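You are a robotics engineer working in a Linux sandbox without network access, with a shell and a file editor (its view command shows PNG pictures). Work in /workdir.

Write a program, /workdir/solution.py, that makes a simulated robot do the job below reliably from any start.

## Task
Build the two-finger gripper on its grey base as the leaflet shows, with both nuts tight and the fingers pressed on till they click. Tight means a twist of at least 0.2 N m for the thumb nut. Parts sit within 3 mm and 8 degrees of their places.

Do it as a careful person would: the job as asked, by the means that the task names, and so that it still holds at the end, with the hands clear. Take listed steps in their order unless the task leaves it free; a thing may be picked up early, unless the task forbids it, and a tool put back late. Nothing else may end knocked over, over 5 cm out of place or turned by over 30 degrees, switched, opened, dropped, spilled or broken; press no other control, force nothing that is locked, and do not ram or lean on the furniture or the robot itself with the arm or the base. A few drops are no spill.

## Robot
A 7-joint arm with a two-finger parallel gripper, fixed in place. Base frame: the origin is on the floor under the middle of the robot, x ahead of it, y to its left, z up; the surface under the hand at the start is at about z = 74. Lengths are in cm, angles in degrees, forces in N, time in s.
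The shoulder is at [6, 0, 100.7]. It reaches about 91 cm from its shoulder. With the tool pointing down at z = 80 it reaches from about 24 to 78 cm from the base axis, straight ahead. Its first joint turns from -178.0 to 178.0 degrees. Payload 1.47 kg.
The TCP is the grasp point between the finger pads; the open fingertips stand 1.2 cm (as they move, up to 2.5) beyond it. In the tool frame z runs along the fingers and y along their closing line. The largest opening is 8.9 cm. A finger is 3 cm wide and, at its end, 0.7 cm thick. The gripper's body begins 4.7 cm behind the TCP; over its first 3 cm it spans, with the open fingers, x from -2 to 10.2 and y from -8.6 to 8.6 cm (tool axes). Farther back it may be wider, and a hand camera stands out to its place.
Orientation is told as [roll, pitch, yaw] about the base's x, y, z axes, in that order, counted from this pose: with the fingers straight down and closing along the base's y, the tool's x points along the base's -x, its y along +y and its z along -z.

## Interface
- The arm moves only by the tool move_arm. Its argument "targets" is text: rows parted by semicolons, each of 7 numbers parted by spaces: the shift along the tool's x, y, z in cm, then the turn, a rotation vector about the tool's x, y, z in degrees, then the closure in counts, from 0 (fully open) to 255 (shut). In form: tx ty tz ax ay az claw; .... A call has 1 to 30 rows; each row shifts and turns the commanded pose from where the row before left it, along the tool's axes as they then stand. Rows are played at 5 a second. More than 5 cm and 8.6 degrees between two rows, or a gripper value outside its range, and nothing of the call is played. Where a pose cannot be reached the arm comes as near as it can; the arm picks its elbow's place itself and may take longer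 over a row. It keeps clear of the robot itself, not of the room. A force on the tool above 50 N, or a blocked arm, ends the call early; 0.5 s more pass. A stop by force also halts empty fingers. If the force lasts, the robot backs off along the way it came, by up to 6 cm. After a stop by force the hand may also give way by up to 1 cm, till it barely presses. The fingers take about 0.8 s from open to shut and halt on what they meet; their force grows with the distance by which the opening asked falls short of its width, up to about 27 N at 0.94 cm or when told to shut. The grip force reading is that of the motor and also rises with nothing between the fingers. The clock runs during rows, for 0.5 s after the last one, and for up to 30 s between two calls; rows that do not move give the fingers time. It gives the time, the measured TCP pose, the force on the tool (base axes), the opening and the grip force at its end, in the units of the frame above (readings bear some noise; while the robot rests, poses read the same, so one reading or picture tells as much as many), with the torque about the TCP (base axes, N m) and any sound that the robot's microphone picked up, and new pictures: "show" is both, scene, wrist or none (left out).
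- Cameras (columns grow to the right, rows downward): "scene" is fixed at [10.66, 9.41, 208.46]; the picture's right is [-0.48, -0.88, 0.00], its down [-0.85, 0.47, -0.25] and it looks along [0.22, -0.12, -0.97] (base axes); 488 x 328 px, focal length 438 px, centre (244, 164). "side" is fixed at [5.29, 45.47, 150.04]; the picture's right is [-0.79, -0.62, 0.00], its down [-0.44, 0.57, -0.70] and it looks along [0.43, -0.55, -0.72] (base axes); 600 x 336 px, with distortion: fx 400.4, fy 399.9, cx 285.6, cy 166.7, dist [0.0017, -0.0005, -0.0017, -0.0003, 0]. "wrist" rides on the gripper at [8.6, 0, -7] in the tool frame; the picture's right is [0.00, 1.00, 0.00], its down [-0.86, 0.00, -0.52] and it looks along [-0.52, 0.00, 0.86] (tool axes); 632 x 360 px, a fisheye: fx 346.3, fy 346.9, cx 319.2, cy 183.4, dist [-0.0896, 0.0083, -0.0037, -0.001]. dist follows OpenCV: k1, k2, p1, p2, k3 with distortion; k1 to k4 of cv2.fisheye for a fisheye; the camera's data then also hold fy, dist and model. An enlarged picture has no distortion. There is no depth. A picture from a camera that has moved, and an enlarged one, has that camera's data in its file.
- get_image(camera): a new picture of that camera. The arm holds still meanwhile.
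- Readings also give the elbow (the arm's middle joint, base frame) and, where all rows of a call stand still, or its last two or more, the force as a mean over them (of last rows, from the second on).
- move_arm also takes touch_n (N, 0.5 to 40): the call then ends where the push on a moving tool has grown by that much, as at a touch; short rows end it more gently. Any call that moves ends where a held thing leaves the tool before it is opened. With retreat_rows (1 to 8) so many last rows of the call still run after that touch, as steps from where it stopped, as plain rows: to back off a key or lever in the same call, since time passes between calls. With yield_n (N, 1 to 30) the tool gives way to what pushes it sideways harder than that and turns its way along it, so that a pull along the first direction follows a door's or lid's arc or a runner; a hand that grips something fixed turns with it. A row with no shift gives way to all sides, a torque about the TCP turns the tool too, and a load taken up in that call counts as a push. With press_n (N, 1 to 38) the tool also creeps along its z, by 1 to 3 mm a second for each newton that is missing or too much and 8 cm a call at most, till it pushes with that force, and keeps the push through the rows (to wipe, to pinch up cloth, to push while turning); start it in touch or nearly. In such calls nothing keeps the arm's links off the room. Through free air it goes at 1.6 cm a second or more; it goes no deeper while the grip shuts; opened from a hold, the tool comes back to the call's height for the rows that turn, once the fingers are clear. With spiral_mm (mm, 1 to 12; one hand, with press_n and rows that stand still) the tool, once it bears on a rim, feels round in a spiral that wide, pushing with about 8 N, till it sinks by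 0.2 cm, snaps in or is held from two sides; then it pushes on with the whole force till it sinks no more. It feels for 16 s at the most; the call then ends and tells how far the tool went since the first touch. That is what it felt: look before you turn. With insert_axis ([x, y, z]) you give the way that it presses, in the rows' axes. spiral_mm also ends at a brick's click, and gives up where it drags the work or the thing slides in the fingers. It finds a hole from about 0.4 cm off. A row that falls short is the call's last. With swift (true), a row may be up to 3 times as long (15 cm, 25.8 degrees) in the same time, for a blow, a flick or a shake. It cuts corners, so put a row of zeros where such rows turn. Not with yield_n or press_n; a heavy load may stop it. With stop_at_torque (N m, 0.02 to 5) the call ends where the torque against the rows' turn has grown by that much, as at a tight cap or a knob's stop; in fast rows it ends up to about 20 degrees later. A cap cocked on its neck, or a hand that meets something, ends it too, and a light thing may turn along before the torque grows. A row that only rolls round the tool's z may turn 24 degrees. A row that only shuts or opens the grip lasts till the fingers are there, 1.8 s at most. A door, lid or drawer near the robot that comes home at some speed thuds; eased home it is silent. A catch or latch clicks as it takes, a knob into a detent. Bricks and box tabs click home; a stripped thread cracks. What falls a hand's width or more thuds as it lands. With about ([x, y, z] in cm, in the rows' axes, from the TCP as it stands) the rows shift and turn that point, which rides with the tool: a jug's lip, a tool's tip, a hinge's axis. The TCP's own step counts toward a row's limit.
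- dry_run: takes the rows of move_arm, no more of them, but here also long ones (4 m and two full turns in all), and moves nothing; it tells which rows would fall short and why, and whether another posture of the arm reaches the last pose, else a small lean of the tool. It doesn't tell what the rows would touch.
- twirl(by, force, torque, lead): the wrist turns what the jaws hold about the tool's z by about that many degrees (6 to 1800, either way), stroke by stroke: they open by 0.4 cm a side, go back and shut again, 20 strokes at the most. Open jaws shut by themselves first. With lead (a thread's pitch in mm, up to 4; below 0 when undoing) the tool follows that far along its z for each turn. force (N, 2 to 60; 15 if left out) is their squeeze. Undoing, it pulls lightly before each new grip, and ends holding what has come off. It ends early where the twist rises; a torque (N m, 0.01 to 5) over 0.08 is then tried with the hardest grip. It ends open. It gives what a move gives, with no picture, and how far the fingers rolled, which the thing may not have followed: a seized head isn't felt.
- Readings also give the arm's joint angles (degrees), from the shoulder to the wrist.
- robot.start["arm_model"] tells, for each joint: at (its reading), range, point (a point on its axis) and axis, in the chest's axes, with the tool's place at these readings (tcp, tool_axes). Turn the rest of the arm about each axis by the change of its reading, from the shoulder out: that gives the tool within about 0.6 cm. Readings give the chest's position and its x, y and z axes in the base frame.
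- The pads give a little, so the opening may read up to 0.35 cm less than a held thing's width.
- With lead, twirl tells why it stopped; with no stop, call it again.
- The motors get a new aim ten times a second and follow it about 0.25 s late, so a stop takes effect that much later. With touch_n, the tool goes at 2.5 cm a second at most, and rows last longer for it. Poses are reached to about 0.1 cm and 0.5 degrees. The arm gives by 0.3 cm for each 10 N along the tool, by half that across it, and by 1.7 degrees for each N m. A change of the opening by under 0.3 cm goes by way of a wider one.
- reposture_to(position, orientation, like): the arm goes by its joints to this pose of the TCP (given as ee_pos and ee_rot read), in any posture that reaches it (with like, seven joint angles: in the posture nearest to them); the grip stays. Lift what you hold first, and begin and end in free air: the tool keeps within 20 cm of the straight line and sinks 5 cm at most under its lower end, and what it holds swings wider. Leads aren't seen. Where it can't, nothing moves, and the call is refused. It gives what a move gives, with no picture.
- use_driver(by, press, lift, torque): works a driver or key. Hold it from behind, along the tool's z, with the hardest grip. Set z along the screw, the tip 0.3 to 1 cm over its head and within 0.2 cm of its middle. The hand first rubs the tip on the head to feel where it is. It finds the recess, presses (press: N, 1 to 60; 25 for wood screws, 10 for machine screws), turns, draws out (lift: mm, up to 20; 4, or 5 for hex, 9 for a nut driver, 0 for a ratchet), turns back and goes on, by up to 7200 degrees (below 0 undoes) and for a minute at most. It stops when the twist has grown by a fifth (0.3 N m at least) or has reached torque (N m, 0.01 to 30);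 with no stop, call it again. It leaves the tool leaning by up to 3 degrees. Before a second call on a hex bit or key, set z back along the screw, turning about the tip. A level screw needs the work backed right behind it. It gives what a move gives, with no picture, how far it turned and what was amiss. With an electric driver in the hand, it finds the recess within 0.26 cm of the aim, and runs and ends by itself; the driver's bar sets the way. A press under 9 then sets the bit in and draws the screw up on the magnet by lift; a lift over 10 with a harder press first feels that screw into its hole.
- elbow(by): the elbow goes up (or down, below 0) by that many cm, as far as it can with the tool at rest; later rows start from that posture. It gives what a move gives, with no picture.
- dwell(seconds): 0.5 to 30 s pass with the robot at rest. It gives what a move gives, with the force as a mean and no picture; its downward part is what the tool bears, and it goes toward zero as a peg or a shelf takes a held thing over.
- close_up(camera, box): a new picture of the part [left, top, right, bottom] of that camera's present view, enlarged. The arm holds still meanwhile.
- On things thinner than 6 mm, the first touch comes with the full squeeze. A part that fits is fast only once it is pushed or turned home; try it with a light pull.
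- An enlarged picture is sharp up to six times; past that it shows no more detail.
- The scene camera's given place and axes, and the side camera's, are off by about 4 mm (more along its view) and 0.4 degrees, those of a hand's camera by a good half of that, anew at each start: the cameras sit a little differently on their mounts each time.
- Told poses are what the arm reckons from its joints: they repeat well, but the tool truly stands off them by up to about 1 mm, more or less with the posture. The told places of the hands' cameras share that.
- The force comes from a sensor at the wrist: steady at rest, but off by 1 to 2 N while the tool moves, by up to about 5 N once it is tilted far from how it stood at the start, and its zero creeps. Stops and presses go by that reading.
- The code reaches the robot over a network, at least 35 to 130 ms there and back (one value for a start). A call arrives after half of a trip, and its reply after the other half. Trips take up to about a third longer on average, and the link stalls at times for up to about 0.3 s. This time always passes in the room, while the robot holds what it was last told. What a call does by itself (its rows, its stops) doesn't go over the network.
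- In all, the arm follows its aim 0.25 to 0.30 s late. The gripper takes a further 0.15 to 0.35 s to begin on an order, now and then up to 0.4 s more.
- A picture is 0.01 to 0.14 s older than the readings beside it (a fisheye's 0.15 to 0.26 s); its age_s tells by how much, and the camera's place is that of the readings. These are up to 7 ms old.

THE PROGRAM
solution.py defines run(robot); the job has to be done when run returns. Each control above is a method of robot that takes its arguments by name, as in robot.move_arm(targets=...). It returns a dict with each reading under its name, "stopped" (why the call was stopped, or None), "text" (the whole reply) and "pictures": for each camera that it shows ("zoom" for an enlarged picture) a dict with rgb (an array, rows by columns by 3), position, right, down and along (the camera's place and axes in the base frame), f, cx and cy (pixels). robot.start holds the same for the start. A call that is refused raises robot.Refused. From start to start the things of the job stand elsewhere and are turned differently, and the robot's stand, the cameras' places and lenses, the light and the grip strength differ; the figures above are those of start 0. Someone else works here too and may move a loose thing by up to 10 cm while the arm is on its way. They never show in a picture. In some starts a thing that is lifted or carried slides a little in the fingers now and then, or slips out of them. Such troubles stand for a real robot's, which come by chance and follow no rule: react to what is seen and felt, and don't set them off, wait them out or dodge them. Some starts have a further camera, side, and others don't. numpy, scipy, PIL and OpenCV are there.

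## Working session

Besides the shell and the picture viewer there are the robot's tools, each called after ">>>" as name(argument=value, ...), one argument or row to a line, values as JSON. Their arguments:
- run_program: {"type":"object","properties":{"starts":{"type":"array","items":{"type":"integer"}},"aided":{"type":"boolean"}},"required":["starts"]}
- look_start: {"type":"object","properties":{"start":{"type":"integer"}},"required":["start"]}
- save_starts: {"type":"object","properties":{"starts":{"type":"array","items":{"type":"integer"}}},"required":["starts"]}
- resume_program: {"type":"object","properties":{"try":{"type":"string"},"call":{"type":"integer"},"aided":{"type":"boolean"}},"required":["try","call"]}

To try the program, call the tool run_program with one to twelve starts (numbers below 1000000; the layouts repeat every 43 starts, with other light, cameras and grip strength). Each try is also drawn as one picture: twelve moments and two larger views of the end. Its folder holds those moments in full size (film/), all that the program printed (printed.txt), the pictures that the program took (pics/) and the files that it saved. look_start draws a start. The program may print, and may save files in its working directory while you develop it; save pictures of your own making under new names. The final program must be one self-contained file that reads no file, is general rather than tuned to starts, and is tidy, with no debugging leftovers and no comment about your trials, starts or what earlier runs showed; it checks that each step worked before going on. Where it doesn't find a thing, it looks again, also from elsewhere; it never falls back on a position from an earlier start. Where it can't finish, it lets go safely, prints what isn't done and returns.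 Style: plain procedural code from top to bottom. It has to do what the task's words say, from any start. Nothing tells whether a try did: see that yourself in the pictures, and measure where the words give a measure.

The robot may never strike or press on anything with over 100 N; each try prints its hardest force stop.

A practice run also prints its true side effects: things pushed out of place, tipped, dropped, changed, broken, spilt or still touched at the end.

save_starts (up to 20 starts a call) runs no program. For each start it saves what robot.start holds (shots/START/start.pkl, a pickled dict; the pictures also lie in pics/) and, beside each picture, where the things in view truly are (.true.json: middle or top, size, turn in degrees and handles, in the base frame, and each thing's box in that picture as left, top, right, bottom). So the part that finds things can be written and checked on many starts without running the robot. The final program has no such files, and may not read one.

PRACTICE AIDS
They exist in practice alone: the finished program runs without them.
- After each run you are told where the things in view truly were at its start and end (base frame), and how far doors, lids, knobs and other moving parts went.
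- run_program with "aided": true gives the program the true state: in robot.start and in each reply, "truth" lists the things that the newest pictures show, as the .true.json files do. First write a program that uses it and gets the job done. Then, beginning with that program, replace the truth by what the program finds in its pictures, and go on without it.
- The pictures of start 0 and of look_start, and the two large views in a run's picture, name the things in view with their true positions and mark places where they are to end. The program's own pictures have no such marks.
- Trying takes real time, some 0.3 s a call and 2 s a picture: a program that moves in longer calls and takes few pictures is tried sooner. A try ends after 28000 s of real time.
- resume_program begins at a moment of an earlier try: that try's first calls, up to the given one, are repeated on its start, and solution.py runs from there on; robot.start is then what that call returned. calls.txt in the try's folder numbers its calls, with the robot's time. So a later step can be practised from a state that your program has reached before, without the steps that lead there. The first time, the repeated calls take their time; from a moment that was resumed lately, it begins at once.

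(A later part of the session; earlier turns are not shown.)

```bash
cd /workdir; cat src/30_vision.py src/35_search.py src/40_finding.py
```

```text
# ---------------------------------------------------------------- seeing

def told_camera(picture):
    axes = np.c_[picture["right"], picture["down"], picture["along"]]
    return pose(picture["position"], Rotation.from_matrix(axes).as_matrix())


def project(view, points):
    p = apply(inv(view["camera"]), points)
    return view["f"] * p[..., :2] / np.maximum(p[..., 2:], 0.5) + view["centre"]


def pixel_values(image, pixels):
    """The image's values at the pixels, those of its border for pixels outside."""
    column = np.clip(pixels[..., 0] + 0.5, 0, image.shape[-1] - 1).astype(int)
    return image[np.clip(pixels[..., 1] + 0.5, 0, image.shape[-2] - 1).astype(int), column]


def colour_classes(rgb):
    smooth = np.log(cv2.GaussianBlur(rgb.astype(np.float32), (0, 0), 1.2) + 5)
    red, blue = smooth[..., 0] - smooth[..., 1], smooth[..., 2] - smooth[..., 1]
    nearest = np.argmin([(red - a) ** 2 + (blue - b) ** 2 for _, a, b in CHROMA], 0)
    classes = np.array([c[0] for c in CHROMA], np.uint8)[nearest]
    classes[smooth.max(2) < np.median(smooth[..., 1]) - 1.3] = BLACK
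    return classes


def make_view(picture, tool, width):
    """A pinhole picture with its camera, gradients, colour classes and the part that the hand leaves clear."""
    image = cv2.GaussianBlur(np.sqrt(picture["rgb"].astype(np.float32) + 12), (0, 0), 1.0)
    gx, gy = cv2.Sobel(image, -1, 1, 0) / 8, cv2.Sobel(image, -1, 0, 1) / 8
    noise = max(float(np.median(np.sqrt((gx ** 2 + gy ** 2).sum(2) / 2))), 0.012)
    view = dict(told=told_camera(picture), camera=told_camera(picture) @ state["correction"], f=picture["f"],
                centre=np.array([picture["cx"], picture["cy"]]) - 0.5, colour=colour_classes(picture["rgb"]),
                gx=np.int16(16 * gx / noise), gy=np.int16(16 * gy / noise))
    blocked = np.pad(np.zeros(np.array(image.shape[:2]) - 2, np.uint8), 1, constant_values=1)
    for corners in hand_boxes(width)[:-len(BODY)]:
        cv2.fillConvexPoly(blocked, cv2.convexHull(project(view, apply(tool, corners)).astype(np.int32)), 1)
    view["clear"] = cv2.dilate(blocked, np.ones((7, 7))) == 0
    return view


def shoot(point, radius):
    """An enlarged view from the wrist camera of what lies within the radius of the point."""
    lens = state["lens"]
    ray = apply(inv(state["tool"] @ state["mount"]), point)
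    angle = np.arctan2(norm(ray[:2]), ray[2])
    pixel = ray[:2] / (norm(ray[:2]) + 1e-9) * lens["f"] * angle * (1 + lens["dist"][0] * angle ** 2)
    size = np.array(lens["rgb"].shape[1::-1])
    half = int(np.clip(lens["f"] * np.arctan(radius / norm(ray)), 60, size.min() / 2))
    x, y = np.clip(pixel + (lens["cx"], lens["cy"]), half, size - half).astype(int).tolist()
    reply = state["robot"].close_up(camera="wrist", box=[x - half, y - half, x + half, y + half])
    return make_view(reply["pictures"]["zoom"], state["tool"], state["width"])


def visible_edges(shape, eye):
    """Indices of the shape's edge points that show from the eye (given in the shape's frame)."""
    to_eye = eye - shape["points"]
    face1, face2 = (to_eye * shape["n1"]).sum(1) > 0, (to_eye * shape["n2"]).sum(1) > 0
    crease = (shape["n1"] * shape["n2"]).sum(1) < 0.88
    keep = np.flatnonzero((face1 != face2) | (face1 & crease))
    return keep[~hidden(shape["points"][keep], eye, shape, np.eye(4))]


def edge_points(view, shape, T, others=()):
    """Of the shape's edges in view: pixels, normals, weights, and how a nudge moves them along the normals."""
    eye = view["camera"][:3, 3]
    keep = visible_edges(shape, apply(inv(T), eye))
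    keep = keep[pixel_values(view["clear"], project(view, apply(T, shape["points"][keep])))]
    for kind, at in others:
        keep = keep[~hidden(apply(T, shape["points"][keep]), eye, SHAPES[kind], at)]
    points = apply(T, shape["points"][keep])
    pixels = project(view, points)
    by_shift = np.stack([project(view, points + d) - pixels for d in np.eye(3) * 1e-3], 2) * 1e3
    along = np.einsum("nij,nj->ni", by_shift, shape["along"][keep] @ T[:3, :3].T)
    length = norm(along, axis=1) + 1e-9
    normals = along[:, ::-1] * (1, -1) / length[:, None]
    slopes = np.einsum("ni,nij->nj", normals, by_shift)
    slopes = np.c_[slopes, np.radians(np.cross(points - apply(T, shape["middle"]), slopes))]
    return pixels, normals, shape["share"][keep] * length * norm(points - eye, axis=1) / view["f"], slopes


def edge_profiles(view, pixels, normals, reach):
    """Along each normal, pixel by pixel: the exact offsets of the picture's edges and their strengths (0 to 1)."""
    offsets = np.arange(-reach - 1, reach + 2.0)
    along = normals[:, ::-1] * (1, -1)
    gx = gy = 0
    for side in (-1.5, 0, 1.5):
        at = ((pixels + side * along)[:, None] + offsets[:, None] * normals[:, None]).astype(np.float32)
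        gx = gx + cv2.remap(view["gx"], at, None, cv2.INTER_LINEAR) / 48
        gy = gy + cv2.remap(view["gy"], at, None, cv2.INTER_LINEAR) / 48
    nx, ny = normals[:, 0, None, None], normals[:, 1, None, None]
    across, lengthwise = norm(gx * nx + gy * ny, axis=2), norm(gx * ny - gy * nx, axis=2)
    left, mid, right = across[:, :-2], across[:, 1:-1], across[:, 2:]
    peak = (mid > left) & (mid >= right) & (mid > 1.7 * lengthwise[:, 1:-1])
    where = offsets[1:-1] + peak * 0.5 * (right - left) / np.maximum(2 * mid - left - right, 1e-6)
    return where, peak * mid ** 4 / (mid ** 4 + 3.5 ** 4)


def nearest_edges(where, strength, expected, sigma):
    votes = strength * np.exp(-0.5 * ((where - expected[:, None]) / sigma) ** 2)
    rows, best = np.arange(len(where)), votes.argmax(1)
    return where[rows, best], votes[rows, best]


def best_step(slopes, weights, strength, moved, width):
    """The step that brings most edge points onto edges, by sampling ever more narrowly."""
    reach = strength.shape[1] // 2
    distance = np.minimum(ndimage.distance_transform_edt(strength < 0.5, sampling=(99, 1)), 99)
    distance[:, [0, -1]] = 99
    rows, steps = np.arange(len(slopes)), np.zeros((1, 6))
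    for narrow in (1, 0.5, 0.3, 0.18, 0.1, 0.06):
        steps = np.r_[steps, steps[random.integers(len(steps), size=700)] + random.normal(0, width * narrow, (700, 6))]
        votes = np.exp(-0.5 * (distance / max(1.2, 0.1 * reach * narrow)) ** 2)
        columns = np.clip(steps @ slopes.T + reach + 0.5, 0, 2 * reach).astype(int)
        scores = votes[rows, columns] @ weights / weights.sum() - 0.004 * ((moved + steps) ** 2).sum(1)
        steps = steps[np.argsort(-scores)[:int(5 + 30 * narrow)]]
    return steps[0]


def fit(kind, T, views, spread, others=(), axes=np.eye(3)):
    """The pose, within about the spread (three shifts, three turns) of T, at which the views show the thing.

    Also returns the share of its edges that the views bear out there.
    """
    shape, basis, moved = SHAPES[kind], np.kron(np.eye(2), axes) * spread, np.zeros(6)
    for width in (1.0, 0.3, 0, 0):
        seen = [(view, *edge_points(view, shape, T, others)) for view in views]
        seen = [s for s in seen if len(s[1]) > 5]
        if not seen:
            return T, 0.0
        weights, slopes = np.concatenate([s[3] for s in seen]), np.concatenate([s[4] for s in seen]) @ basis
        reach = int(np.clip(3 * width * np.percentile(norm(slopes, axis=1), 80), 6, 90))
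        where, strength = np.concatenate([edge_profiles(*s[:3], reach) for s in seen], 1)
        step = best_step(slopes, weights, strength, moved, width) if width else np.zeros(6)
        for sigma in (2.0, 1.5, 1.2):
            offsets, votes = nearest_edges(where, strength, slopes @ step, sigma)
            pull = slopes.T * (votes * weights * 150 / max(weights.sum(), 40))
            step = np.linalg.solve(pull @ slopes + np.eye(6), pull @ offsets - moved)
        T, moved = nudge(T, basis @ step, apply(T, shape["middle"])), moved + step
    return T, votes @ weights / weights.sum()


def edge_distances(view, colour):
    """For eight directions: how many pixels away the nearest such edge is that borders on the colour."""
    if colour not in view:
        gx, gy = np.float32(view["gx"]), np.float32(view["gy"])
        xx, yy, xy = (gx * gx).sum(2), (gy * gy).sum(2), (gx * gy).sum(2)
        angle, size = 0.5 * np.arctan2(2 * xy, xx - yy), np.sqrt(xx + yy)
        edges = cv2.Canny(np.int16(size * np.cos(angle)), np.int16(size * np.sin(angle)), 50, 80, L2gradient=True)
        edges = (edges > 0) & (cv2.dilate(np.uint8(view["colour"] == colour), np.ones((7, 7))) > 0)
        view[colour] = np.vstack([
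            cv2.distanceTransform(np.uint8(~edges | (abs(wrap(angle - k * np.pi / 8, np.pi)) > 0.4)), cv2.DIST_L2, 3)
            for k in range(8)]).clip(0, 255).astype(np.uint8)
    return view[colour]


def templates(shape, directions):
    """For each direction to the eye: 60 of the edge points that show, and the edges' directions there."""
    keys, index = np.unique(np.round(3 * directions).astype(int) @ (1, 7, 49), return_inverse=True)
    for number, key in enumerate(keys):
        if key not in shape["templates"]:
            direction = np.round(3 * directions[np.argmax(index == number)])
            direction /= norm(direction)
            keep = visible_edges(shape, shape["middle"] + (25 + shape["radius"]) * direction)
            total = np.cumsum(shape["share"][keep] * norm(np.cross(shape["along"][keep], direction), axis=1))
            keep = keep[np.searchsorted(total, (np.arange(60) + 0.5) / 60 * total[-1])]
            shape["templates"][key] = np.float32([shape["points"][keep] - shape["middle"], shape["along"][keep]])
    return np.array([shape["templates"][key] for key in keys]), index


def template_scores(kind, rotation, middles, view, tolerance):
    """For the thing at each of the middles: the sum of its edge points' matches, and their number."""
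    to_camera = inv(view["camera"])
    ahead = np.float32(apply(to_camera, middles))
    table, index = templates(SHAPES[kind], -ahead / norm(ahead, axis=1)[:, None] @ to_camera[:3, :3] @ rotation)
    table = table @ np.float32(to_camera[:3, :3] @ rotation).T
    points, along = table[index, 0] + ahead[:, None], table[index, 1]
    rays = points[..., :2] / points[..., 2:]
    along = along[..., :2] - rays * along[..., 2:]
    height, width = view["clear"].shape
    pixels = np.clip(rays * view["f"] + np.float32(view["centre"] + 0.5), 0, (width - 1, height - 1)).astype(int)
    band = np.round(np.arctan2(-along[..., 0], along[..., 1]) * 8 / np.pi).astype(int) % 8
    clear = view["clear"][pixels[..., 1], pixels[..., 0]]
    miss = edge_distances(view, COLOUR[kind])[band * height + pixels[..., 1], pixels[..., 0]]
    miss = miss * points[..., 2] / (view["f"] * tolerance)
    return (clear / (1 + miss ** 2)).sum(1), clear.sum(1)


def plausible(kind, middles, view):
    """Whether the view has each place in sight, and whether it shows the thing's colour there, amid the table's."""
    pixels = project(view, middles)
    scale = view["f"] / norm(view["camera"][:3, 3] - middles.mean(0))
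    near, round_about = int(1.6 * scale) + 1, int(2 * (SHAPES[kind]["radius"] + 1.5) * scale)
    coloured = cv2.blur(np.float32(view["colour"] == COLOUR[kind]), (near, near)) > 0.08
    amid_table = cv2.blur(np.float32(view["colour"] == TABLE), (round_about, round_about)) > 0.25
    return pixel_values(view["clear"], pixels), pixel_values(coloured & amid_table, pixels)


def colour_share(kind, T, views):
    """How well the views' colours suit the thing: its own along its upper edges, the table's round it."""
    shape, inside, outside = SHAPES[kind], [], []
    for view in views:
        eye = view["camera"][:3, 3]
        keep = visible_edges(shape, apply(inv(T), eye))
        keep = keep[np.maximum(shape["n1"][keep] @ T[2, :3], shape["n2"][keep] @ T[2, :3]) > 0.45]
        pixels = project(view, apply(T, shape["points"][keep]))
        coloured = cv2.dilate(np.uint8(view["colour"] == COLOUR[kind]), np.ones((7, 7)))
        inside += list(pixel_values(coloured, pixels)[pixel_values(view["clear"], pixels)])
        pixels, angles = project(view, apply(T, shape["starts"])), np.arange(40) * np.pi / 20
        ways = np.c_[np.cos(angles), np.sin(angles)]
        pixels = pixels[(ways @ pixels.T).argmax(1)] + ways * (3 + 0.3 * view["f"] / norm(eye - T[:3, 3]))
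        outside += list((pixel_values(view["colour"], pixels) == TABLE)[pixel_values(view["clear"], pixels)])
    return np.mean(inside) * min(1, 0.4 + np.mean(outside)) if inside and outside else 0.0


def search(kind, views, rest, centre, extent, count):
    """The likeliest poses of a thing that rests as given within the extent of the centre: (score, pose), best first."""
    shape = SHAPES[kind]
    tolerance = 0.12 + 0.03 * shape["radius"]
    steps = np.arange(-extent, extent, 1.5 * tolerance)
    places = grid(steps, steps)
    places = places[norm(places, axis=1) < extent] + centre[:2]
    middles = np.c_[places, np.full(len(places), apply(rest, shape["middle"])[2])]
    in_sight, likely = np.swapaxes([plausible(kind, middles, view) for view in views], 0, 1)
    keep = (in_sight & likely).sum(0) > 0.5 * in_sight.sum(0)
    middles, in_sight = middles[keep], in_sight[:, keep]
    arm = norm(((shape["starts"] - shape["middle"]) @ rest[:3, :3].T)[:, :2], axis=1).max()
    period = PERIOD[kind] if tilt_of(rest) % 180 < 1 else 360
    yaws = np.linspace(0, period, int(np.radians(period) * arm / (2 * tolerance)) + 1, endpoint=False)
    hits, counts = np.zeros((2, len(middles), len(yaws)))
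    for view, use in zip(views, in_sight):
        for j, yaw in enumerate(yaws if use.any() else ()):
            hit, number = template_scores(kind, turn(z=yaw) @ rest[:3, :3], middles[use], view, tolerance)
            hits[use, j] += hit
            counts[use, j] += number
    scores, found = hits / np.maximum(counts + 4, 44), []
    while len(found) < count and scores.size and scores.max() > 0.3:
        i, j = np.unravel_index(scores.argmax(), scores.shape)
        T = pose(middles[i], turn(z=yaws[j]) @ rest[:3, :3]) @ pose(-shape["middle"])
        showing = [view for view, use in zip(views, in_sight) if use[i]]
        T, share = fit(kind, T, showing, [0.4, 0.4, 0.1, 0, 0, bool(period) * 60 * tolerance / arm])
        found.append((share * colour_share(kind, T, showing), T))
        near = norm(middles - middles[i], axis=1) < 0.35 * shape["radius"] + 0.5
        scores[np.ix_(near, abs(wrap(yaws - yaws[j], period or 360)) < 20)] = 0
    return sorted(found, key=lambda item: -item[0])


# ---------------------------------------------------------------- finding the things

def looking_at(point, distance, rotation):
    """The tool pose with these axes at which the wrist camera looks at the point from that far."""
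    return pose(point - rotation @ apply(state["mount"], (0, 0, distance)), rotation)


def look_down(point, distance, radius=40.0, aside=0.0):
    """A view of a point on the table from high up, or None where the arm doesn't get there."""
    pitch = np.clip(0.8 * (norm((point - SHOULDER)[:2]) - 30), 0, 45)
    goal = looking_at(point, distance, facing(bearing(point) + 180 + aside, pitch))
    if stretch(goal) > LONGEST_STRETCH or not travel(goal):
        return None
    play([[0] * 6])
    return shoot(point, radius)


def find_base():
    for reach, angle in grid((52, 65, 38), (20, 50, -15, 85, -50)):
        point = apply(flat(*SHOULDER[:2], TABLE_HEIGHT, angle), (reach, 0, 0))
        view = look_down(point, 46)
        found = search("base", [view], flat(0, 0, TABLE_HEIGHT), point, 36, 4) if view else []
        if found and found[0][0] > 0.55:
            T = found[0][1]
            return T if T[:2, 1] @ T[:2, 3] > 0 else T @ flat(0, 0, 0, 180)
    raise Trouble("the grey base is nowhere to be seen")


def calibrate():
    """Views the base from several sides, for its exact place and the camera's exact seat on the hand."""
    base, marks, sightings = state["base"], SHAPES["base"]["points"][::20], []
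    middle = apply(base, (0, 0, 2.5))
    for aside, pitch, distance in ((0, 30, 24), (-55, 0, 23), (-120, 5, 23), (-90, 25, 24),
                                   (0, 0, 22), (90, 25, 24), (120, 5, 23), (55, 0, 23)):
        goal = looking_at(middle, distance, facing(bearing(middle) + 180 + aside, pitch))
        if stretch(goal) < LONGEST_STRETCH and travel(goal):
            play([[0] * 6])
            view = shoot(middle, 11)
            T, share = fit("base", base, [view], [0.3, 0.3, 0.3, 0.4, 0.4, 1])
            if share > 0.5:
                sightings.append((view, project(view, apply(T, marks))))
    if len(sightings) < 3:
        raise Trouble("the base doesn't show well enough to measure it")

    def poses(p):
        return pose(p[:3], turn(*p[3:6])), base @ flat(*p[6:])

    def errors(p):
        correction, T = poses(p)
        misses = [project(dict(view, camera=view["told"] @ correction), apply(T, marks)) - pixels
                  for view, pixels in sightings]
        return np.r_[np.ravel(misses) / np.sqrt(len(marks)), p[:6] / 0.4]

    state["correction"], state["base"] = poses(least_squares(errors, np.zeros(10), x_scale=0.1).x)


def table_level():
    return state["base"][2, 3]


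def middle_of(kind, T):
    return apply(T, SHAPES[kind]["middle"])


def covers(kind, T, points, margin):
    """Which of the points lie over or under the thing."""
    corners = np.float32(apply(T, SHAPES[kind]["starts"])[:, :2])
    centre, size, angle = cv2.minAreaRect(corners)
    return (abs((points[..., :2] - centre) @ turn(z=angle)[:2, :2]) < np.array(size) / 2 + margin).all(-1)


def upright_rests(kind):
    return [flat(0, 0, table_level() + z) for z in ((0, STAND_HEIGHT) if kind == "cover" else (0,))]


def identify(views, wanted, centre, extent):
    """Adds to the loose things those of the wanted kinds that the views show, the surest first."""
    found = [(score, kind, T) for kind in set(wanted) for rest in upright_rests(kind)
             for score, T in search(kind, views, rest, centre, extent, 3 + 3 * wanted.count(kind))]
    wanted = list(wanted)
    for score, kind, T in sorted(found, key=lambda item: -item[0]):
        taken = [("base", state["base"])] + state["loose"]
        if score > 0.4 and kind in wanted and not any(covers(*thing, middle_of(kind, T), 0.3) for thing in taken):
            wanted.remove(kind)
            state["loose"].append((kind, T))


def ground_cells():
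    """The ground map's cells: rows run away from the robot, columns along the studs."""
    u, v = np.meshgrid(np.arange(-60, 60, CELL), np.arange(-40, 40, CELL))
    return apply(state["base"], np.stack([u, v, 0 * u], 2))


def map_ground(views):
    """Heights of all that isn't a part: small things count as low, large ones as rising like the leaflet."""
    cells = ground_cells()
    bare = np.zeros(cells.shape[:2], bool)
    for view in views:
        bare |= pixel_values((view["colour"] == TABLE) & view["clear"], project(view, cells))
    front = np.argmax(bare.mean(1) > 0.1) + 8
    bare[:front] = True
    large = cv2.morphologyEx(np.uint8(~bare), cv2.MORPH_OPEN, np.ones((int(12 / CELL),) * 2))
    for kind, T in [("base", state["base"])] + state["loose"]:
        bare |= covers(kind, T, cells, 0.6 if kind != "cover" else 0) & (large == 0)
    rows = np.arange(len(bare))[:, None]
    depth = CELL * (rows - np.maximum.accumulate(np.where(large, 0, rows), 0))
    state.update(ground=np.float32(np.where(bare, 0, 1.2 + 1.75 * depth)), table=bare & (rows > front))


def overview():
    """Views of the whole work area."""
    spots = [(-30, -13), (-30, 5), (-10, 5), (-10, -13), (10, -13), (10, 5), (30, 5), (30, -13)]
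    return [view for view in (look_down(apply(state["base"], (u, v, 0)), 36) for u, v in spots) if view]


def survey():
    views = overview()
    identify(views, [kind for kind in COUNT for _ in range(COUNT[kind])], state["base"][:3, 3], 55)
    map_ground(views)
    state["last place"] = state["base"][:3, 3]
```

```bash
cd /workdir; cat src/50_planning.py src/60_handling.py src/62_building.py
```

```text
# ---------------------------------------------------------------- planning

def assembly():
    """The base and the parts on it, as (kind, pose)."""
    return [("base", state["base"])] + [(kind, state["base"] @ T) for (kind, _), T in state["built"].items()]


def to_cells(points):
    return (apply(inv(state["base"]), points)[..., :2] + (60, 40)) / CELL


def height_map():
    """Heights over the table of everything but the part that is being fetched."""
    boxes = [apply(T, box_corners(box)) for kind, T in assembly() + state["loose"] for box in SHAPES[kind]["boxes"]]
    heights = np.zeros_like(state["ground"])
    for corners in sorted(boxes, key=lambda c: c[:, 2].max()):
        hull = cv2.convexHull(np.int32(np.round(to_cells(corners))))
        cv2.fillConvexPoly(heights, hull, float(corners[:, 2].max() - table_level()))
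    return np.maximum(heights, state["ground"])


def danger_maps():
    """Pairs of a cost and the heights under which the hand incurs it, for ever wider margins."""
    heights, maps = height_map(), []
    for margin, cost in ((0.0, 200), (0.3, 100), (0.6, 20), (1.0, 6), (2.0, 2)):
        disc = cv2.getStructuringElement(cv2.MORPH_ELLIPSE, (2 * round(margin / CELL) + 1,) * 2)
        wide = cv2.dilate(heights, disc)
        maps.append((cost, table_level() + wide + margin * (wide > 0)))
    return maps


def hand_points(width):
    lines = [np.linspace(c[0], c[-1], 4 if norm(c[-1] - c[0]) < 5 else 7).T for c in hand_boxes(width)]
    return np.vstack([np.stack(np.meshgrid(*line), 3).reshape(-1, 3) for line in lines])


def danger(maps, T, points):
    points = apply(T, points)
    cells = to_cells(points)
    hits = [(cost, np.count_nonzero(points[:, 2] < pixel_values(heights, cells))) for cost, heights in maps]
    return sum(cost * (1 + 0.02 * number) for cost, number in hits if number)


def strain(T):
    """A cost for tool poses near the limits of the arm; infinite beyond them."""
    if not 20 < stretch(T) < LONGEST_STRETCH or abs(wrist_roll(T)) > 160:
        return np.inf
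    return (wrist_roll(T) / 70) ** 2 + max(0, abs(wrist_roll(T)) - 125) + max(0, stretch(T) - 62)


def above(T, by):
    """The tool pose raised, and drawn towards the shoulder if the arm is too short for that."""
    T = raised(T, by)
    while stretch(T) > LONGEST_STRETCH:
        T = pose(np.r_[SHOULDER[:2] - T[:2, 3], 0] * 0.002) @ T
    return T


def lowest(T):
    """The height of the lowest point of the fingers and of what they hold, at the tool pose T."""
    points = hand_boxes(1.8).reshape(-1, 3)
    if state["held"]:
        kind, held = state["held"]
        points = np.r_[points, apply(held, SHAPES[kind]["starts"])]
    return apply(T, points)[:, 2].min()


def aloft(T):
    """The tool pose raised until the hand and its load clear all the parts."""
    top = max(apply(at, SHAPES[kind]["starts"])[:, 2].max() for kind, at in assembly() + state["loose"])
    return above(T, max(0.0, top + 2.0 - lowest(T)))


def seat_pose(kind, number):
    return flat(0, 0, 0, 180 * number) @ flat(*SEATS[kind][:3])


def best_seat(kind, held):
    """For a part held so: a cost, the free seat's number and the part's turn on it that suit the arm best."""
    options = []
    for number in range(COUNT[kind]):
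        for yaw in range(0, 360, PERIOD[kind] or 180) if (kind, number) not in state["built"] else ():
            seat = seat_pose(kind, number) @ flat(0, 0, 0, yaw)
            T = seat @ inv(held)
            crosswise, outward = abs(T[1, 0]), T[0, 0] * np.sign(seat[0, 3])
            options.append((strain(state["base"] @ raised(T, 3)) + 8 * crosswise - outward, number, yaw))
    return min(options)


def in_hand(kind, T, tool, centre):
    """The part's pose in the tool frame once the fingers have centred it."""
    held = inv(tool) @ T
    if not PERIOD[kind]:
        held = held @ flat(0, 0, 0, wrap(yaw_of(tool[:3, :3] @ DOWN) - yaw_of(T)))
    held[1, 3] -= apply(held, centre)[1]
    return held


def grasp_pose(point, rotation, width):
    """The tool pose at which the fingers reach down to the point's height on either side of it."""
    anchor = (-0.9 * np.clip(rotation[2, 0] / 0.25, -1, 1), 0, fingertips(width))
    T = pose(point - rotation @ anchor, rotation)
    ends = [apply(T, box)[:, 2].min() for box in hand_boxes(width)[:2]]
    return raised(T, max(point[2] - max(ends), table_level() + 0.1 - min(ends)))


def plan_grasp(kind, T):
    """The best way to take an upright part: tool pose, width, the grip's centre, and whether it suits building in."""
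    maps, options = danger_maps(), []
    for x, y, z, yaws, width, most_roll, final in GRIPS[kind]:
        points = hand_points(min(OPEN, width + SPARE))
        rolls = [roll for roll in (0, -3, 3, -6, 6, -10, 10, -16, 16, -22, 22) if abs(roll) <= most_roll]
        for yaw, (pitch, roll) in [(yaw, lean) for yaw in yaws for lean in grid((0, 7, 14, 22, 30, 38), rolls)]:
            tool = grasp_pose(apply(T, (x, y, z)), facing(yaw_of(T) + yaw, pitch, roll), width)
            direct = final and not pitch and not roll
            cost = strain(raised(tool, 2)) + 0.3 * pitch + abs(roll) + (abs(x) if kind in ("case", "cover") else 0)
            cost += best_seat(kind, in_hand(kind, T, tool, (x, y, z)))[0] if direct else 50 + 10 * (not final)
            if cost < min([np.inf] + [option[0] for option in options]):
                options.append((cost + danger(maps, tool, points), tool, width, (x, y, z), direct))
    if not options:
        raise Trouble(f"the {kind} is out of reach")
    return min(options, key=lambda option: option[0])[1:]


def free_spot(kind, near):
    """A bare place on the table, within easy reach and close to the point near."""
    room = cv2.distanceTransform(np.uint8((height_map() == 0) & state["table"]), cv2.DIST_L2, 5) * CELL
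    cells = ground_cells()
    reach = norm((cells - SHOULDER)[..., :2], axis=2)
    cost = (norm((cells - near)[..., :2], axis=2) + 15 * np.maximum(0, SHAPES[kind]["radius"] + 4.5 - room)
            + 5 * np.maximum(0, abs(reach - 52) - 12))
    return cells.reshape(-1, 3)[cost.argmin()]


# ---------------------------------------------------------------- handling the parts

def rise():
    go(aloft(state["aim"]), step=2.0)


def fly(goal):
    """Up, and over all the parts to above the tool pose goal."""
    if lowest(state["aim"]) < lowest(aloft(state["aim"])) - 0.3:
        rise()
    check_hold()
    arrived = travel(aloft(goal))
    check_hold()
    if not arrived:
        raise Trouble("the arm doesn't get there")


def check_hold():
    if state["held"] and state["width"] < 0.5 * state["grip width"]:
        kind, state["held"] = state["held"][0], None
        raise Trouble(f"the {kind} has slipped out of the fingers")


def look_closely(kind, T):
    """The part's exact pose, seen from where the hand is; None if it isn't there."""
    middle = middle_of(kind, T)
    view = shoot(middle, SHAPES[kind]["radius"] + 2.5)
    rest = min(upright_rests(kind), key=lambda rest: abs(rest[2, 3] - T[2, 3]))
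    found = search(kind, [view], rest, middle, 1.5, 4)
    return found[0][1] if found and found[0][0] > 0.45 else None


def take(kind, T):
    """Picks the part up. Tells whether it is held so that it can be built in."""
    tool, width, _, _ = plan_grasp(kind, T)
    for _ in range(2):
        fly(tool)
        set_opening(width + SPARE)
        planned, T = tool, look_closely(kind, T)
        if T is None:
            raise Trouble(f"the {kind} is no longer where it was")
        tool, width, centre, direct = plan_grasp(kind, T)
        if norm(rotvec(inv(planned) @ tool)) < 25:
            break
    else:
        fly(tool)
    state["claw"] = claw_for(width + SPARE)
    top = apply(T, SHAPES[kind]["starts"])[:, 2].max()
    if (go(above(tool, top + 1.0 - lowest(tool)), step=1.0, touch_n=6)["stopped"]
            or go(tool, step=0.3, touch_n=5)["stopped"]):
        raise Trouble(f"the fingers meet something on the way to the {kind}")
    set_opening(0)
    if not -0.5 < state["width"] - width < 0.3 or state["width"] < 0.03:
        set_opening(width + SPARE)
        raise Trouble(f"the fingers don't close properly on the {kind}")
    state.update({"held": (kind, in_hand(kind, T, state["tool"], centre)), "grip width": state["width"]})
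    return direct


def let_go(spare=0.7):
    set_opening(state["width"] + 0.3 + spare)
    kind, held = state["held"]
    state["held"] = None
    return kind, state["tool"] @ held


def put_down():
    """Stands the held part on a free spot of the table."""
    kind, held = state["held"]
    T = state["aim"] @ held
    middle = middle_of(kind, T)
    spot = free_spot(kind, middle)
    tool = pose(spot - middle) @ state["aim"]
    tool = nudge(tool, np.array([0, 0, 0, 0, 0, bearing(spot) - bearing(middle)]), spot)
    tool = raised(tool, table_level() - lowest(tool))
    fly(tool)
    if not go(raised(tool, 1.2), step=1.0, touch_n=5)["stopped"]:
        go(raised(tool, -0.4), step=0.15, touch_n=3)
    check_hold()
    kind, T = let_go()
    state["loose"].append((kind, flat(*T[:2, 3], table_level(), yaw_of(T))))


# ---------------------------------------------------------------- building in

def held_pose():
    return state["tool"] @ state["held"][1]


def measure_base(view, load=()):
    """Updates the base's place from the view, going by the uppermost plate on it."""
    kind = next((kind for kind in ("cover", "case") if (kind, 0) in state["built"]), "base")
    seat = seat_pose(kind, 0) if kind in SEATS else np.eye(4)
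    others = [thing for thing in assembly() if thing[0] != kind] + list(load)
    T, share = fit(kind, state["base"] @ seat, [view], [0.08, 0.08, 0.02, 0, 0, 0.15], others)
    if share > 0.4:
        state["base"] = T @ inv(seat)


def measure_built(view, key, load=()):
    """Updates a built part's place from the view. Tells whether the view shows it there."""
    kind, T = key[0], state["base"] @ state["built"][key]
    others = [thing for thing in assembly() if not np.allclose(thing[1], T) or thing[0] != kind] + list(load)
    T, share = fit(kind, T, [view], [0.1, 0.1, 0.04, 0, 0, 1.5 * bool(PERIOD[kind])], others)
    if share > 0.45:
        state["built"][key] = inv(state["base"]) @ T
    return share > 0.45


def exact_seat(kind, number, view, load):
    """The seat in the base's frame, following the part that carries it."""
    seat, carrier = seat_pose(kind, number), SEATS[kind][4]
    if not carrier:
        return raised(seat, THREAD_LENGTH if kind == "nut" else 0)
    key = carrier, number % COUNT[carrier]
    measure_built(view, key, load)
    T, nominal = state["built"][key], seat_pose(*key)
    drift = flat(*T[:2, 3], nominal[2, 3], yaw_of(T)) @ inv(nominal)
    if kind == "slide":
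        meshing = seat[:3, 1] * 1.2
        drift = pose((apply(drift, meshing) - meshing) * (1, 0.5, 0))
    return drift @ seat


def measure_held():
    """Updates the held part's pose in the fingers from a new view, which it returns."""
    check_hold()
    kind, tool = state["held"][0], state["tool"]
    view = shoot(middle_of(kind, held_pose()), max(6.5, SHAPES[kind]["radius"] + 2))
    spin, axes = bool(PERIOD[kind]), tool[:3, :3]
    T, share = fit(kind, held_pose(), [view], [0.35, 0.08, 0.35, 0.7, 5, 2 * spin], assembly(), axes)
    near, near_share = fit(kind, held_pose(), [view], [0.1, 0.06, 0.06, 0.3, 0.7, 1.5 * spin], assembly(), axes)
    if near_share > share - 0.04:
        T, share = near, near_share
    if share < 0.4:
        raise Trouble(f"the {kind} doesn't show properly in the fingers")
    state["held"] = kind, inv(tool) @ T
    return view


def line_up(number, yaw):
    """Brings the held part exactly over its seat. Returns the pose in which it is to sit."""
    kind = state["held"][0]
    seat = state["base"] @ seat_pose(kind, number) @ flat(0, 0, 0, yaw)

    def over_seat(by):
        return raised(seat, table_level() + SEATS[kind][3] + by - seat[2, 3]) @ inv(state["held"][1])

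    fly(over_seat(0.6))
    for _ in range(4):
        hover = over_seat(0.6)
        go(hover, step=1.0, touch_n=6)
        view = measure_held()
        load = [(kind, held_pose())]
        measure_base(view, load)
        seat = state["base"] @ exact_seat(kind, number, view, load) @ flat(0, 0, 0, yaw)
        change = inv(hover) @ over_seat(0.6)
        if norm(change[:3, 3]) < 0.25 and norm(rotvec(change)) < 2:
            break
    go(over_seat(0.3), step=0.3, touch_n=5)
    return seat


def gap_over(seat):
    return held_pose()[2, 3] - seat[2, 3]


def insert(seat):
    """Lowers the held part until it sits, feeling for the way in where it catches."""
    goal = seat @ inv(state["held"][1])
    for attempt in range(4):
        go(raised(goal, -0.35), step=0.2, touch_n=6)
        check_hold()
        if attempt:
            measure_held()
        if gap_over(seat) < 0.2:
            return
        play([[0] * 6] * 2, press_n=9, spiral_mm=2.5)
        state["aim"] = pose(state["tool"][:3, 3], goal[:3, :3])
        goal = raised(state["aim"], -gap_over(seat))
    raise Trouble(f"the {state['held'][0]} doesn't go in")


def press_home():
    """Presses the held finger on until it clicks or withstands a light pull."""
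    for force in (10, 18, 28, None):
        if "snap" in state["heard"] or "click" in state["heard"]:
            return
        home = state["aim"]
        if go(raised(home, 0.5), step=0.1, touch_n=2.5)["stopped"]:
            return
        if force:
            go(raised(home, -0.08 * force), step=0.1, touch_n=force)
    raise Trouble("the finger doesn't click")


def start_thread():
    """Gives the held nut its first turn on the stud and leaves it there."""
    note(state["robot"].twirl(by=450, lead=1.25))
    state.update(aim=state["tool"], claw=claw_for(3.9), held=None)


def build_in():
    """Puts the held part in its place. Returns the seat's number."""
    kind = state["held"][0]
    _, number, yaw = best_seat(*state["held"])
    seat = line_up(number, yaw)
    state["heard"] = ""
    insert(seat)
    if kind == "finger":
        press_home()
    T, level = inv(state["base"]) @ held_pose() @ flat(0, 0, 0, -yaw), seat[2, 3] - table_level()
    if kind == "nut":
        start_thread()
    else:
        let_go()
    state["built"][kind, number] = flat(*T[:2, 3], level - 0.16 * (kind == "nut"), yaw_of(T))
    rise()
    view = shoot(middle_of(kind, seat), max(6.5, SHAPES[kind]["radius"] + 2))
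    if not measure_built(view, (kind, number)):
        print("not seen", kind)
    return number
```

```bash
cd /workdir; cat src/65_fasten.py src/70_run.py; cat build.sh; cat dev/hooks.py dev/lib.py dev/show.py dev/ctx.sh; nproc; free -m
```

```text
def roll(by, **options):
    """Turns the hand about its own axis. Tells whether it was stopped."""
    count = int(abs(by) // 24) + 1
    stopped = play([[0, 0, 0, 0, 0, by / count]] * count, **options)["stopped"]
    aim = state["aim"]
    state["aim"] = aim @ flat(0, 0, 0, yaw_of(inv(aim) @ state["tool"]) if stopped else by)
    return bool(stopped)


def stroke(twist):
    """Takes a new grip on the nut and turns it clockwise, up to that twist. Tells whether that was reached."""
    set_opening(3.4)
    roll(-135 - state["joints"][6])
    zero = state["twist"]
    set_opening(0)
    return roll(270, stop_at_torque=max(0.02, twist - (state["twist"] - zero)))


def tighten(number):
    """Runs the nut down and tightens it; the fingers slip round its knurl well before the thread could strip."""
    seat = state["base"] @ seat_pose("nut", number)
    tool = grasp_pose(apply(seat, (0, 0, 1.0)), facing(bearing(seat[:3, 3]) + 180), 2.55)
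    fly(tool)
    play([[0] * 6])
    view = shoot(middle_of("nut", seat), 6.5)
    measure_base(view)
    measure_built(view, ("nut", number))
    tool[:2, 3] = (state["base"] @ state["built"]["nut", number])[:2, 3]
    if go(tool, step=0.5, touch_n=5)["stopped"]:
        raise Trouble("the fingers don't get round the nut")
    snug = any(stroke(0.1) for _ in range(12))
    for _ in range(6 if snug else 0):
        stroke(0.4)
    tight = snug and any(stroke(TIGHT + 0.02) for _ in range(12))
    set_opening(3.4)
    roll(-state["joints"][6])
    rise()
    state["built"]["nut", number][2, 3] = SEATS["nut"][2]
    if not tight or not measure_built(shoot(middle_of("nut", seat), 6.5), ("nut", number)):
        print("a nut doesn't get tight")


# ---------------------------------------------------------------- the job

def find_again(kind):
    """Looks for a part that isn't where it was: first round there, then all over the work area."""
    near = np.r_[state["last place"][:2], table_level()]
    views = [view for view in (look_down(near, 30, aside=aside) for aside in (-25, 25)) if view]
    if views:
        identify(views, [kind], near, 15)
    if not count_loose(kind) + count_built(kind) == COUNT[kind]:
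        identify(overview(), [kind], state["base"][:3, 3], 55)


def count_loose(kind):
    return sum(thing[0] == kind for thing in state["loose"])


def count_built(kind):
    return sum(key[0] == kind for key in state["built"])


def fetch(kind):
    """Gets a part of this kind into the fingers, fit for building in."""
    for _ in range(3):
        if count_loose(kind) + count_built(kind) < COUNT[kind]:
            find_again(kind)
        things = [thing for thing in state["loose"] if thing[0] == kind]
        if not things:
            raise Trouble(f"a {kind} is nowhere to be seen")
        thing = min(things, key=lambda thing: norm(thing[1][:2, 3] - state["base"][:2, 3]))
        state["loose"] = [other for other in state["loose"] if other is not thing]
        state["last place"] = middle_of(*thing)
        if take(*thing):
            return
        put_down()
    raise Trouble(f"the {kind} can't be gripped well")


def install(kind):
    """Fetches a part of this kind and builds it in, starting afresh when a step fails."""
    for attempts_left in range(4, -1, -1):
        try:
            if state["held"]:
                put_down()
            fetch(kind)
            return build_in()
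        except Trouble as trouble:
            if not attempts_left:
                raise
            print(f"Trying again: {trouble}.")
            rise()


def run(robot):
    note(robot.start)
    lens = robot.start["pictures"]["wrist"]
    state.update(robot=robot, claw=0, aim=state["tool"], lens=lens, mount=inv(state["tool"]) @ told_camera(lens),
                 correction=np.eye(4), loose=[], built={}, held=None)
    try:
        state["base"] = find_base()
        calibrate()
        survey()
        for kind in SEATS:
            for _ in range(COUNT[kind]):
                number = install(kind)
                if kind == "nut":
                    tighten(number)
        print("The gripper is built.")
    except Trouble as trouble:
        print(f"Not done: {trouble}.")
    go(above(state["aim"], 10))
#!/bin/bash
# build.sh            -> final ; build.sh dev [extra.py] -> with hooks
cd /workdir; cat src/*.py > solution.py
if [ "$1" = dev ]; then cat dev/hooks.py >> solution.py; shift; for f in "$@"; do cat dev/$f >> solution.py; done; fi
python -m py_compile solution.py && wc -l solution.py
# ---- dev hooks
import pickle,time,re
_n=[0]; _log=open('log.txt','a',buffering=1); _calls=[0]; _t=[0]
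def L(*a): print(f'[{_calls[0]} t{_t[0]:.0f}]',*a,file=_log)
def P6(T): return ' '.join(f'{v:.2f}' for v in T[:3,3])+' | '+' '.join(f'{v:.1f}' for v in rotvec(T))
def dump(name='state'): pickle.dump({k:v for k,v in state.items() if k not in('robot','lens')},open(name+'.pkl','wb'))
class Spy:
    def __init__(s,r): s.r=r; s.start=r.start; s.Refused=r.Refused
    def __getattr__(s,name):
        def f(**k):
            _calls[0]+=1
            try: r=getattr(s.r,name)(**k)
            except s.r.Refused as e: L('REFUSED',name,e); raise
            _t[0]=r.get('t',_t[0]); _truth[0]=r.get('truth') or _truth[0]
            if name not in('close_up','get_image'):
                extra=[l.split('; the commanded')[0].replace('the force on the tool changed by as much as was asked','touch') for l in r['text'].split('\n') if l and not re.match(r'(t|ee_pos|ee_rot|wrist_force|ft_torque|width|grip_force|joint angles|elbow|chest position|chest axes|mean force|truth|joints allow.*):',l)]
                o={a:b for a,b in k.items() if a not in('targets','position','orientation','like')}
                loc=' '.join(f'{v:.2f}' for v in apply(inv(state['base']),r['ee_pos'])) if 'base' in state else r['ee_pos']
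                q=r['joint angles']
                L('  .',name[:4],k['targets'].count(';')+1 if 'targets' in k else '',o or '',loc,'F',r.get('mean force',r['wrist_force']),'M',r['ft_torque'],'w',r['width'],'g',r['grip_force'],f'q3 {q[2]:.0f} q7 {q[6]:.0f}',' / '.join(extra)[:400])
            return r
        return f
_mv=make_view
def make_view(picture,tool,width):
    v=_mv(picture,tool,width); _n[0]+=1; v['n']=_n[0]
    pickle.dump(dict(picture,rgb=cv2.imencode('.png',picture['rgb'])[1],tool=tool,width=width,correction=state['correction'],tag=state.get('tag'),st={k:state.get(k) for k in('base','built','loose','held')}),open(f'v{_n[0]:03d}.pkl','wb'))
    return v
_fit=fit; _quiet=[0]; _fits=open('fits.pkl','ab',buffering=0)
def fit(kind,T,views,spread,others=(),axes=np.eye(3)):
    r=_fit(kind,T,views,spread,others,axes)
    if not _quiet[0]:
        d=(middle_of(kind,r[0])-middle_of(kind,T))@axes; a=rotvec(r[0]@inv(T))@axes
        L('   fit',kind,'v',views[0]['n'],f'{r[1]:.2f}',d.round(2),a.round(1))
        pickle.dump((views[0]['n'],kind,T,r[0],r[1],spread,others,axes),_fits)
    return r
_search=search
def search(kind,views,rest,centre,extent,count):
    _quiet[0]+=1; r=_search(kind,views,rest,centre,extent,count); _quiet[0]-=1
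    if len(views)==1 and r:
        L('   search',kind,'v',views[0]['n'],[round(float(s),2) for s,T in r[:4]],(middle_of(kind,r[0][1])-centre).round(2))
        pickle.dump((views[0]['n'],kind,r[0][1],r[0][1],r[0][0],None,(),None),_fits)
    return r
_kind=['']; _truth=[[]]
_N={'gear motor':'motor','gear case':'case','brass pinion':'pinion','slotted cover':'cover','spacer tube':'spacer','guide roller':'roller','toothed slide':'slide','finger sleeve':'sleeve','thumb nut':'nut','gripper finger':'finger'}
def tr(kind):
    for t in _truth[0]:
        if _N.get(t['name'])==kind: L('TRUTH',kind,apply(inv(state['base']),t['centre']).round(2),'yaw',round(wrap(t['yaw']-yaw_of(state['base'])),1),'tilt',t['tilt'],t['foot_top_z'])
def traced(name):
    g=globals()[name]
    def f(*a,**k):
        state['tag']=name
        L(name,*[x for x in a if isinstance(x,(str,int,float))]); r=g(*a,**k)
        if name=='plan_grasp': L('   ->',P6(inv(state['base'])@r[0]@pose(rotation=DOWN)),r[1:],f'stretch {stretch(r[0]):.1f}')
        if name in('survey','build_in','tighten'): dump(f'state{_calls[0]}')
        if name in('build_in','tighten'): tr(_kind[0])
        if name=='take': _kind[0]=a[0]
        return r
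    globals()[name]=f
for _k in 'find_base calibrate survey take plan_grasp put_down line_up insert build_in tighten find_again press_home'.split(): traced(_k)
_Trouble=Trouble
class Trouble(_Trouble):
    def __init__(s,m):
        L('TROUBLE',m); super().__init__(m); dump(f'trouble{_calls[0]}')
        if 'base' in state: tr(_kind[0])

def resume(robot,f):
    robot=Spy(robot); state.update(pickle.load(open(f,'rb'))); state['robot']=robot
    state['lens']=robot.get_image(camera='wrist')['pictures']['wrist']
    return robot

_run=run
def run(robot):
    import resource
    _run(Spy(robot)); L('END rss',resource.getrusage(0).ru_maxrss//1000,'cpu',round(time.process_time()))
import pickle,time,sys,glob,json,os
for _f in sorted(glob.glob('/workdir/src/*.py')): exec(compile(open(_f).read(),_f,'exec'))
SHAPES=globals().get('SHAPES') or make_shapes()
state.update(correction=np.eye(4))
def load(n,run='005_start0'): return pickle.load(open(f'/workdir/runs/{run}/{n}.pkl','rb'))
def mont(ims,W=1600):
    rows=[];cur=[]
    for im in ims:
        if cur and sum(i.shape[1] for i in cur)+im.shape[1]>W: rows.append(cur);cur=[]
        cur.append(im)
    rows.append(cur); out=[]
    for r in rows:
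        H=max(i.shape[0] for i in r); o=np.zeros((H,W,3),np.uint8); x=0
        for i in r: o[:i.shape[0],x:x+i.shape[1]]=i; x+=i.shape[1]
        out.append(o)
    return np.vstack(out)
def draw(im,view,kind,T,others=(),col=(255,0,255),k=1):
    for u in edge_points(view,SHAPES[kind],T,others)[0]:
        cv2.circle(im,tuple(np.round(((u+.5)*k-.5)*16).astype(int)),10,col,-1,cv2.LINE_AA,4)
    return im
def bgr(p,k=1,gain=1): return cv2.convertScaleAbs(cv2.resize(p['rgb'][...,::-1],None,fx=k,fy=k,interpolation=cv2.INTER_CUBIC),alpha=gain)
PAL=np.array([(60,130,60),(200,200,200),(0,190,230),(0,0,220),(220,60,0),(0,0,0)],np.uint8)
def loadv(run,n):
    d=glob.glob(f'/workdir/runs/{run}*')[0] if not os.path.isdir(str(run)) else run
    p=pickle.load(open(f'{d}/v{n:03d}.pkl','rb')); p['rgb']=cv2.imdecode(p['rgb'],1); state['correction']=p['correction']
    v=make_view(p,p['tool'],p['width']); v['rgb']=p['rgb']; v['tool']=p['tool']; v['width']=p['width']; v['tag']=p['tag']; return v
NAMES={'gear motor':'motor','gear case':'case','brass pinion':'pinion','slotted cover':'cover','spacer tube':'spacer','guide roller':'roller','toothed slide':'slide','finger sleeve':'sleeve','thumb nut':'nut','gripper finger':'finger'}
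def rundir(r): return glob.glob(f'/workdir/runs/{r}')[0]
def tagged(run,tag):
    out=[]
    for f in sorted(glob.glob(f'{rundir(run)}/v*.pkl')):
        if pickle.load(open(f,'rb'))['tag']==tag: out.append(loadv(rundir(run),int(f[-7:-4])))
    return out
# show.py run v1 v2 ... : overlays of the last fit of each kind in these views
exec(open('/workdir/dev/lib.py').read())
d=rundir(sys.argv[1]); fits=[]
with open(d+'/fits.pkl','rb') as f:
    while True:
        try: fits.append(pickle.load(f))
        except EOFError: break
ims=[]; S=int(os.environ.get('S',632))
for n in map(int,sys.argv[2:]):
    v=loadv(d,n); im=bgr(v,gain=min(2.2,115/np.median(v['rgb'][...,1]))); last={f[1]:f for f in fits if f[0]==n}
    if not os.environ.get('RAW'):
      for (k,f),col in zip(last.items(),[(255,0,255),(0,255,255),(255,255,0),(0,0,255)]*3): draw(im,v,k,f[3],f[6],col)
    cv2.putText(im,f"{n} "+' '.join(f'{k} {f[4]:.2f}' for k,f in last.items()),(5,20),0,.6,(255,255,255),1)
    ims.append(cv2.resize(im,(S,S),interpolation=cv2.INTER_AREA))
cv2.imwrite('/tmp/a.png',mont(ims,S*min(len(ims),1900//S)))
#!/bin/bash
# ctx.sh run before after : log round each TROUBLE
grep -v 'plan_grasp\|move 1 ' /workdir/runs/$1/log.txt | grep -B${2:-8} -A${3:-6} TROUBLE | sed 's/ q3.*q7 [-0-9]*//; s/ M \[[^]]*\]//; s/{.touch_n.: \([0-9.]*\)}/T\1/' | cut -c1-170
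2
               total        used        free      shared  buff/cache   available
Mem:            3984         308        3758          13          83        3675
Swap:              0           0           0
```

View /workdir/start0/pics/000_side.png

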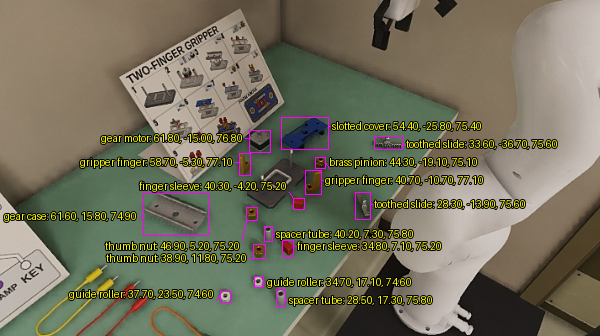

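```bash
cd /workdir; ls runs/020_start2 | grep -v '^v[0-9]' ; dev/ctx.sh 020_start2 12 12 | tail -90
```

```text
calls.txt
film
film.png
fits.pkl
log.txt
pics
printed.txt
solution.py
state113.pkl
state128.pkl
state143.pkl
state158.pkl
state176.pkl
state191.pkl
state206.pkl
state54.pkl
state70.pkl
state86.pkl
trouble213.pkl
trouble220.pkl
trouble227.pkl
trouble234.pkl
trouble241.pkl
[206 t396] TRUTH slide [-1.21  1.8   6.85] yaw -0.2 tilt 0 [79.2, 82.4]
[206 t396] TRUTH slide [ 1.32 -1.61  6.85] yaw 179.8 tilt 0 [79.2, 82.4]
[206 t396] take cover
[206 t396]    -> 16.69 9.37 3.03 | 9.8 15.6 -172.4 (5.71, (0, 0, -0.25), False) stretch 63.2
[207 t398]   . repo   16.67 9.27 13.29 F [-0.2, -0.6, 0.1] w 1.84 g 0.1 
[208 t401]   . move 2  16.66 9.38 13.41 F [-0.21, -0.55, 0.29] w 7.0 g 0.2 
[209 t401]    search cover v 48 [0.84, 0.1, 0.1] [-0.02 -0.01  0.04]
[209 t401]    -> 16.68 9.35 3.03 | 9.7 15.6 -172.4 (5.71, (0, 0, -0.25), False) stretch 63.1
[210 t406]   . move 10 T6 16.69 9.30 5.57 F [-0.04, -0.51, 0.34] w 7.0 g 0.1 
[211 t409]   . move 11 T5 16.73 9.33 3.03 F [-0.03, -0.26, 0.23] w 7.0 g 0.0 
[212 t410]   . move 2  16.82 9.86 4.58 F [-0.34, -1.0, 3.55] w 0.72 g 6.4 stopped in row 2: the held thing left the tool
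[213 t413]   . move 2  16.74 9.54 3.62 F [-0.25, -0.67, 1.41] w 7.08 g 0.1 
[213 t413] TROUBLE the fingers don't close properly on the cover
[213 t413] TRUTH slide [-1.21  1.8   6.85] yaw -0.2 tilt 0 [79.2, 82.4]
[213 t413] TRUTH slide [ 1.32 -1.61  6.85] yaw 179.8 tilt 0 [79.2, 82.4]
[214 t415]   . move 8  16.71 9.43 14.01 F [-0.3, -0.66, 0.19] w 7.08 g 0.0 
[214 t415] find_again cover
[215 t417]   . repo   13.11 5.18 19.16 F [0.2, -0.3, 2.0] w 7.08 g 0.0 
[218 t421]   . repo   17.82 4.19 19.16 F [-0.1, 0.1, 0.4] w 7.08 g 0.1 
[220 t422] take cover
[220 t422] TROUBLE the cover is out of reach
[220 t422] TRUTH slide [-1.21  1.8   6.85] yaw -0.2 tilt 0 [79.2, 82.4]
[220 t422] TRUTH slide [ 1.32 -1.61  6.85] yaw 179.8 tilt 0 [79.2, 82.4]
[221 t424]   . move 3  17.80 4.19 19.18 F [0.15, -0.24, 0.24] w 7.08 g 0.1 
[221 t424] find_again cover
[222 t427]   . repo   11.41 9.87 18.65 F [0.4, -0.2, 1.9] w 7.08 g 0.2 
[225 t431]   . repo   17.46 8.90 18.59 F [0.3, -0.3, 0.3] w 7.08 g 0.1 
[227 t432] take cover
[227 t432] TROUBLE the cover is out of reach
[227 t432] TRUTH slide [-1.21  1.8   6.85] yaw -0.2 tilt 0 [79.2, 82.4]
[227 t432] TRUTH slide [ 1.32 -1.61  6.85] yaw 179.8 tilt 0 [79.2, 82.4]
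[228 t435]   . move 3  17.44 8.90 18.60 F [0.01, -0.13, 0.16] w 7.08 g 0.2 
[228 t435] find_again cover
[229 t438]   . repo   11.46 9.80 18.63 F [0.3, -0.1, 1.8] w 7.08 g 0.1 
[232 t441]   . repo   17.43 8.73 18.66 F [-0.1, -0.3, 0.2] w 7.08 g 0.1 
[234 t442] take cover
[234 t442] TROUBLE the cover is out of reach
[234 t442] TRUTH slide [-1.21  1.8   6.85] yaw -0.2 tilt 0 [79.2, 82.4]
[234 t442] TRUTH slide [ 1.32 -1.61  6.85] yaw 179.8 tilt 0 [79.2, 82.4]
[235 t445]   . move 3  17.44 8.73 18.62 F [-0.19, -0.46, 0.51] w 7.08 g 0.0 
[235 t445] find_again cover
[236 t448]   . repo   11.41 9.74 18.67 F [0.3, 0.1, 2.0] w 7.08 g 0.0 
[239 t452]   . repo   17.42 8.79 18.63 F [0.0, -0.3, 0.1] w 7.08 g 0.0 
[241 t452] take cover
[241 t452] TROUBLE the cover is out of reach
[241 t452] TRUTH slide [-1.21  1.8   6.85] yaw -0.2 tilt 0 [79.2, 82.4]
[241 t452] TRUTH slide [ 1.32 -1.61  6.85] yaw 179.8 tilt 0 [79.2, 82.4]
[242 t456]   . move 6  17.41 8.77 28.66 F [-0.13, -0.36, 0.28] w 7.08 g 0.1 
[242 t456] END rss 338 cpu 39
```

```bash
cd /workdir; for s in 0 1 2 4 5 6 7 8; do echo "== $s"; cat runs/020_start$s/printed.txt | head -12; grep -c spiral runs/020_start$s/log.txt; grep TRUTH runs/020_start$s/log.txt | tail -0; done
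```

```text
== 0
Trying again: the fingers don't close properly on the roller.
The gripper is built.
3
== 1
Trying again: the slide has slipped out of the fingers.
Trying again: the nut has slipped out of the fingers.
The gripper is built.
1
== 2
Trying again: the fingers don't close properly on the cover.
Trying again: the cover is out of reach.
Trying again: the cover is out of reach.
Trying again: the cover is out of reach.
Not done: the cover is out of reach.
0
== 4
Trying again: the fingers don't close properly on the cover.
Trying again: the fingers don't close properly on the cover.
The gripper is built.
2
== 5
Trying again: the case has slipped out of the fingers.
The gripper is built.
3
== 6
Trying again: the fingers don't close properly on the nut.
The gripper is built.
2
== 7
Trying again: the fingers don't close properly on the case.
The gripper is built.
1
== 8
Trying again: the motor has slipped out of the fingers.
Trying again: the slide has slipped out of the fingers.
The gripper is built.
2
```

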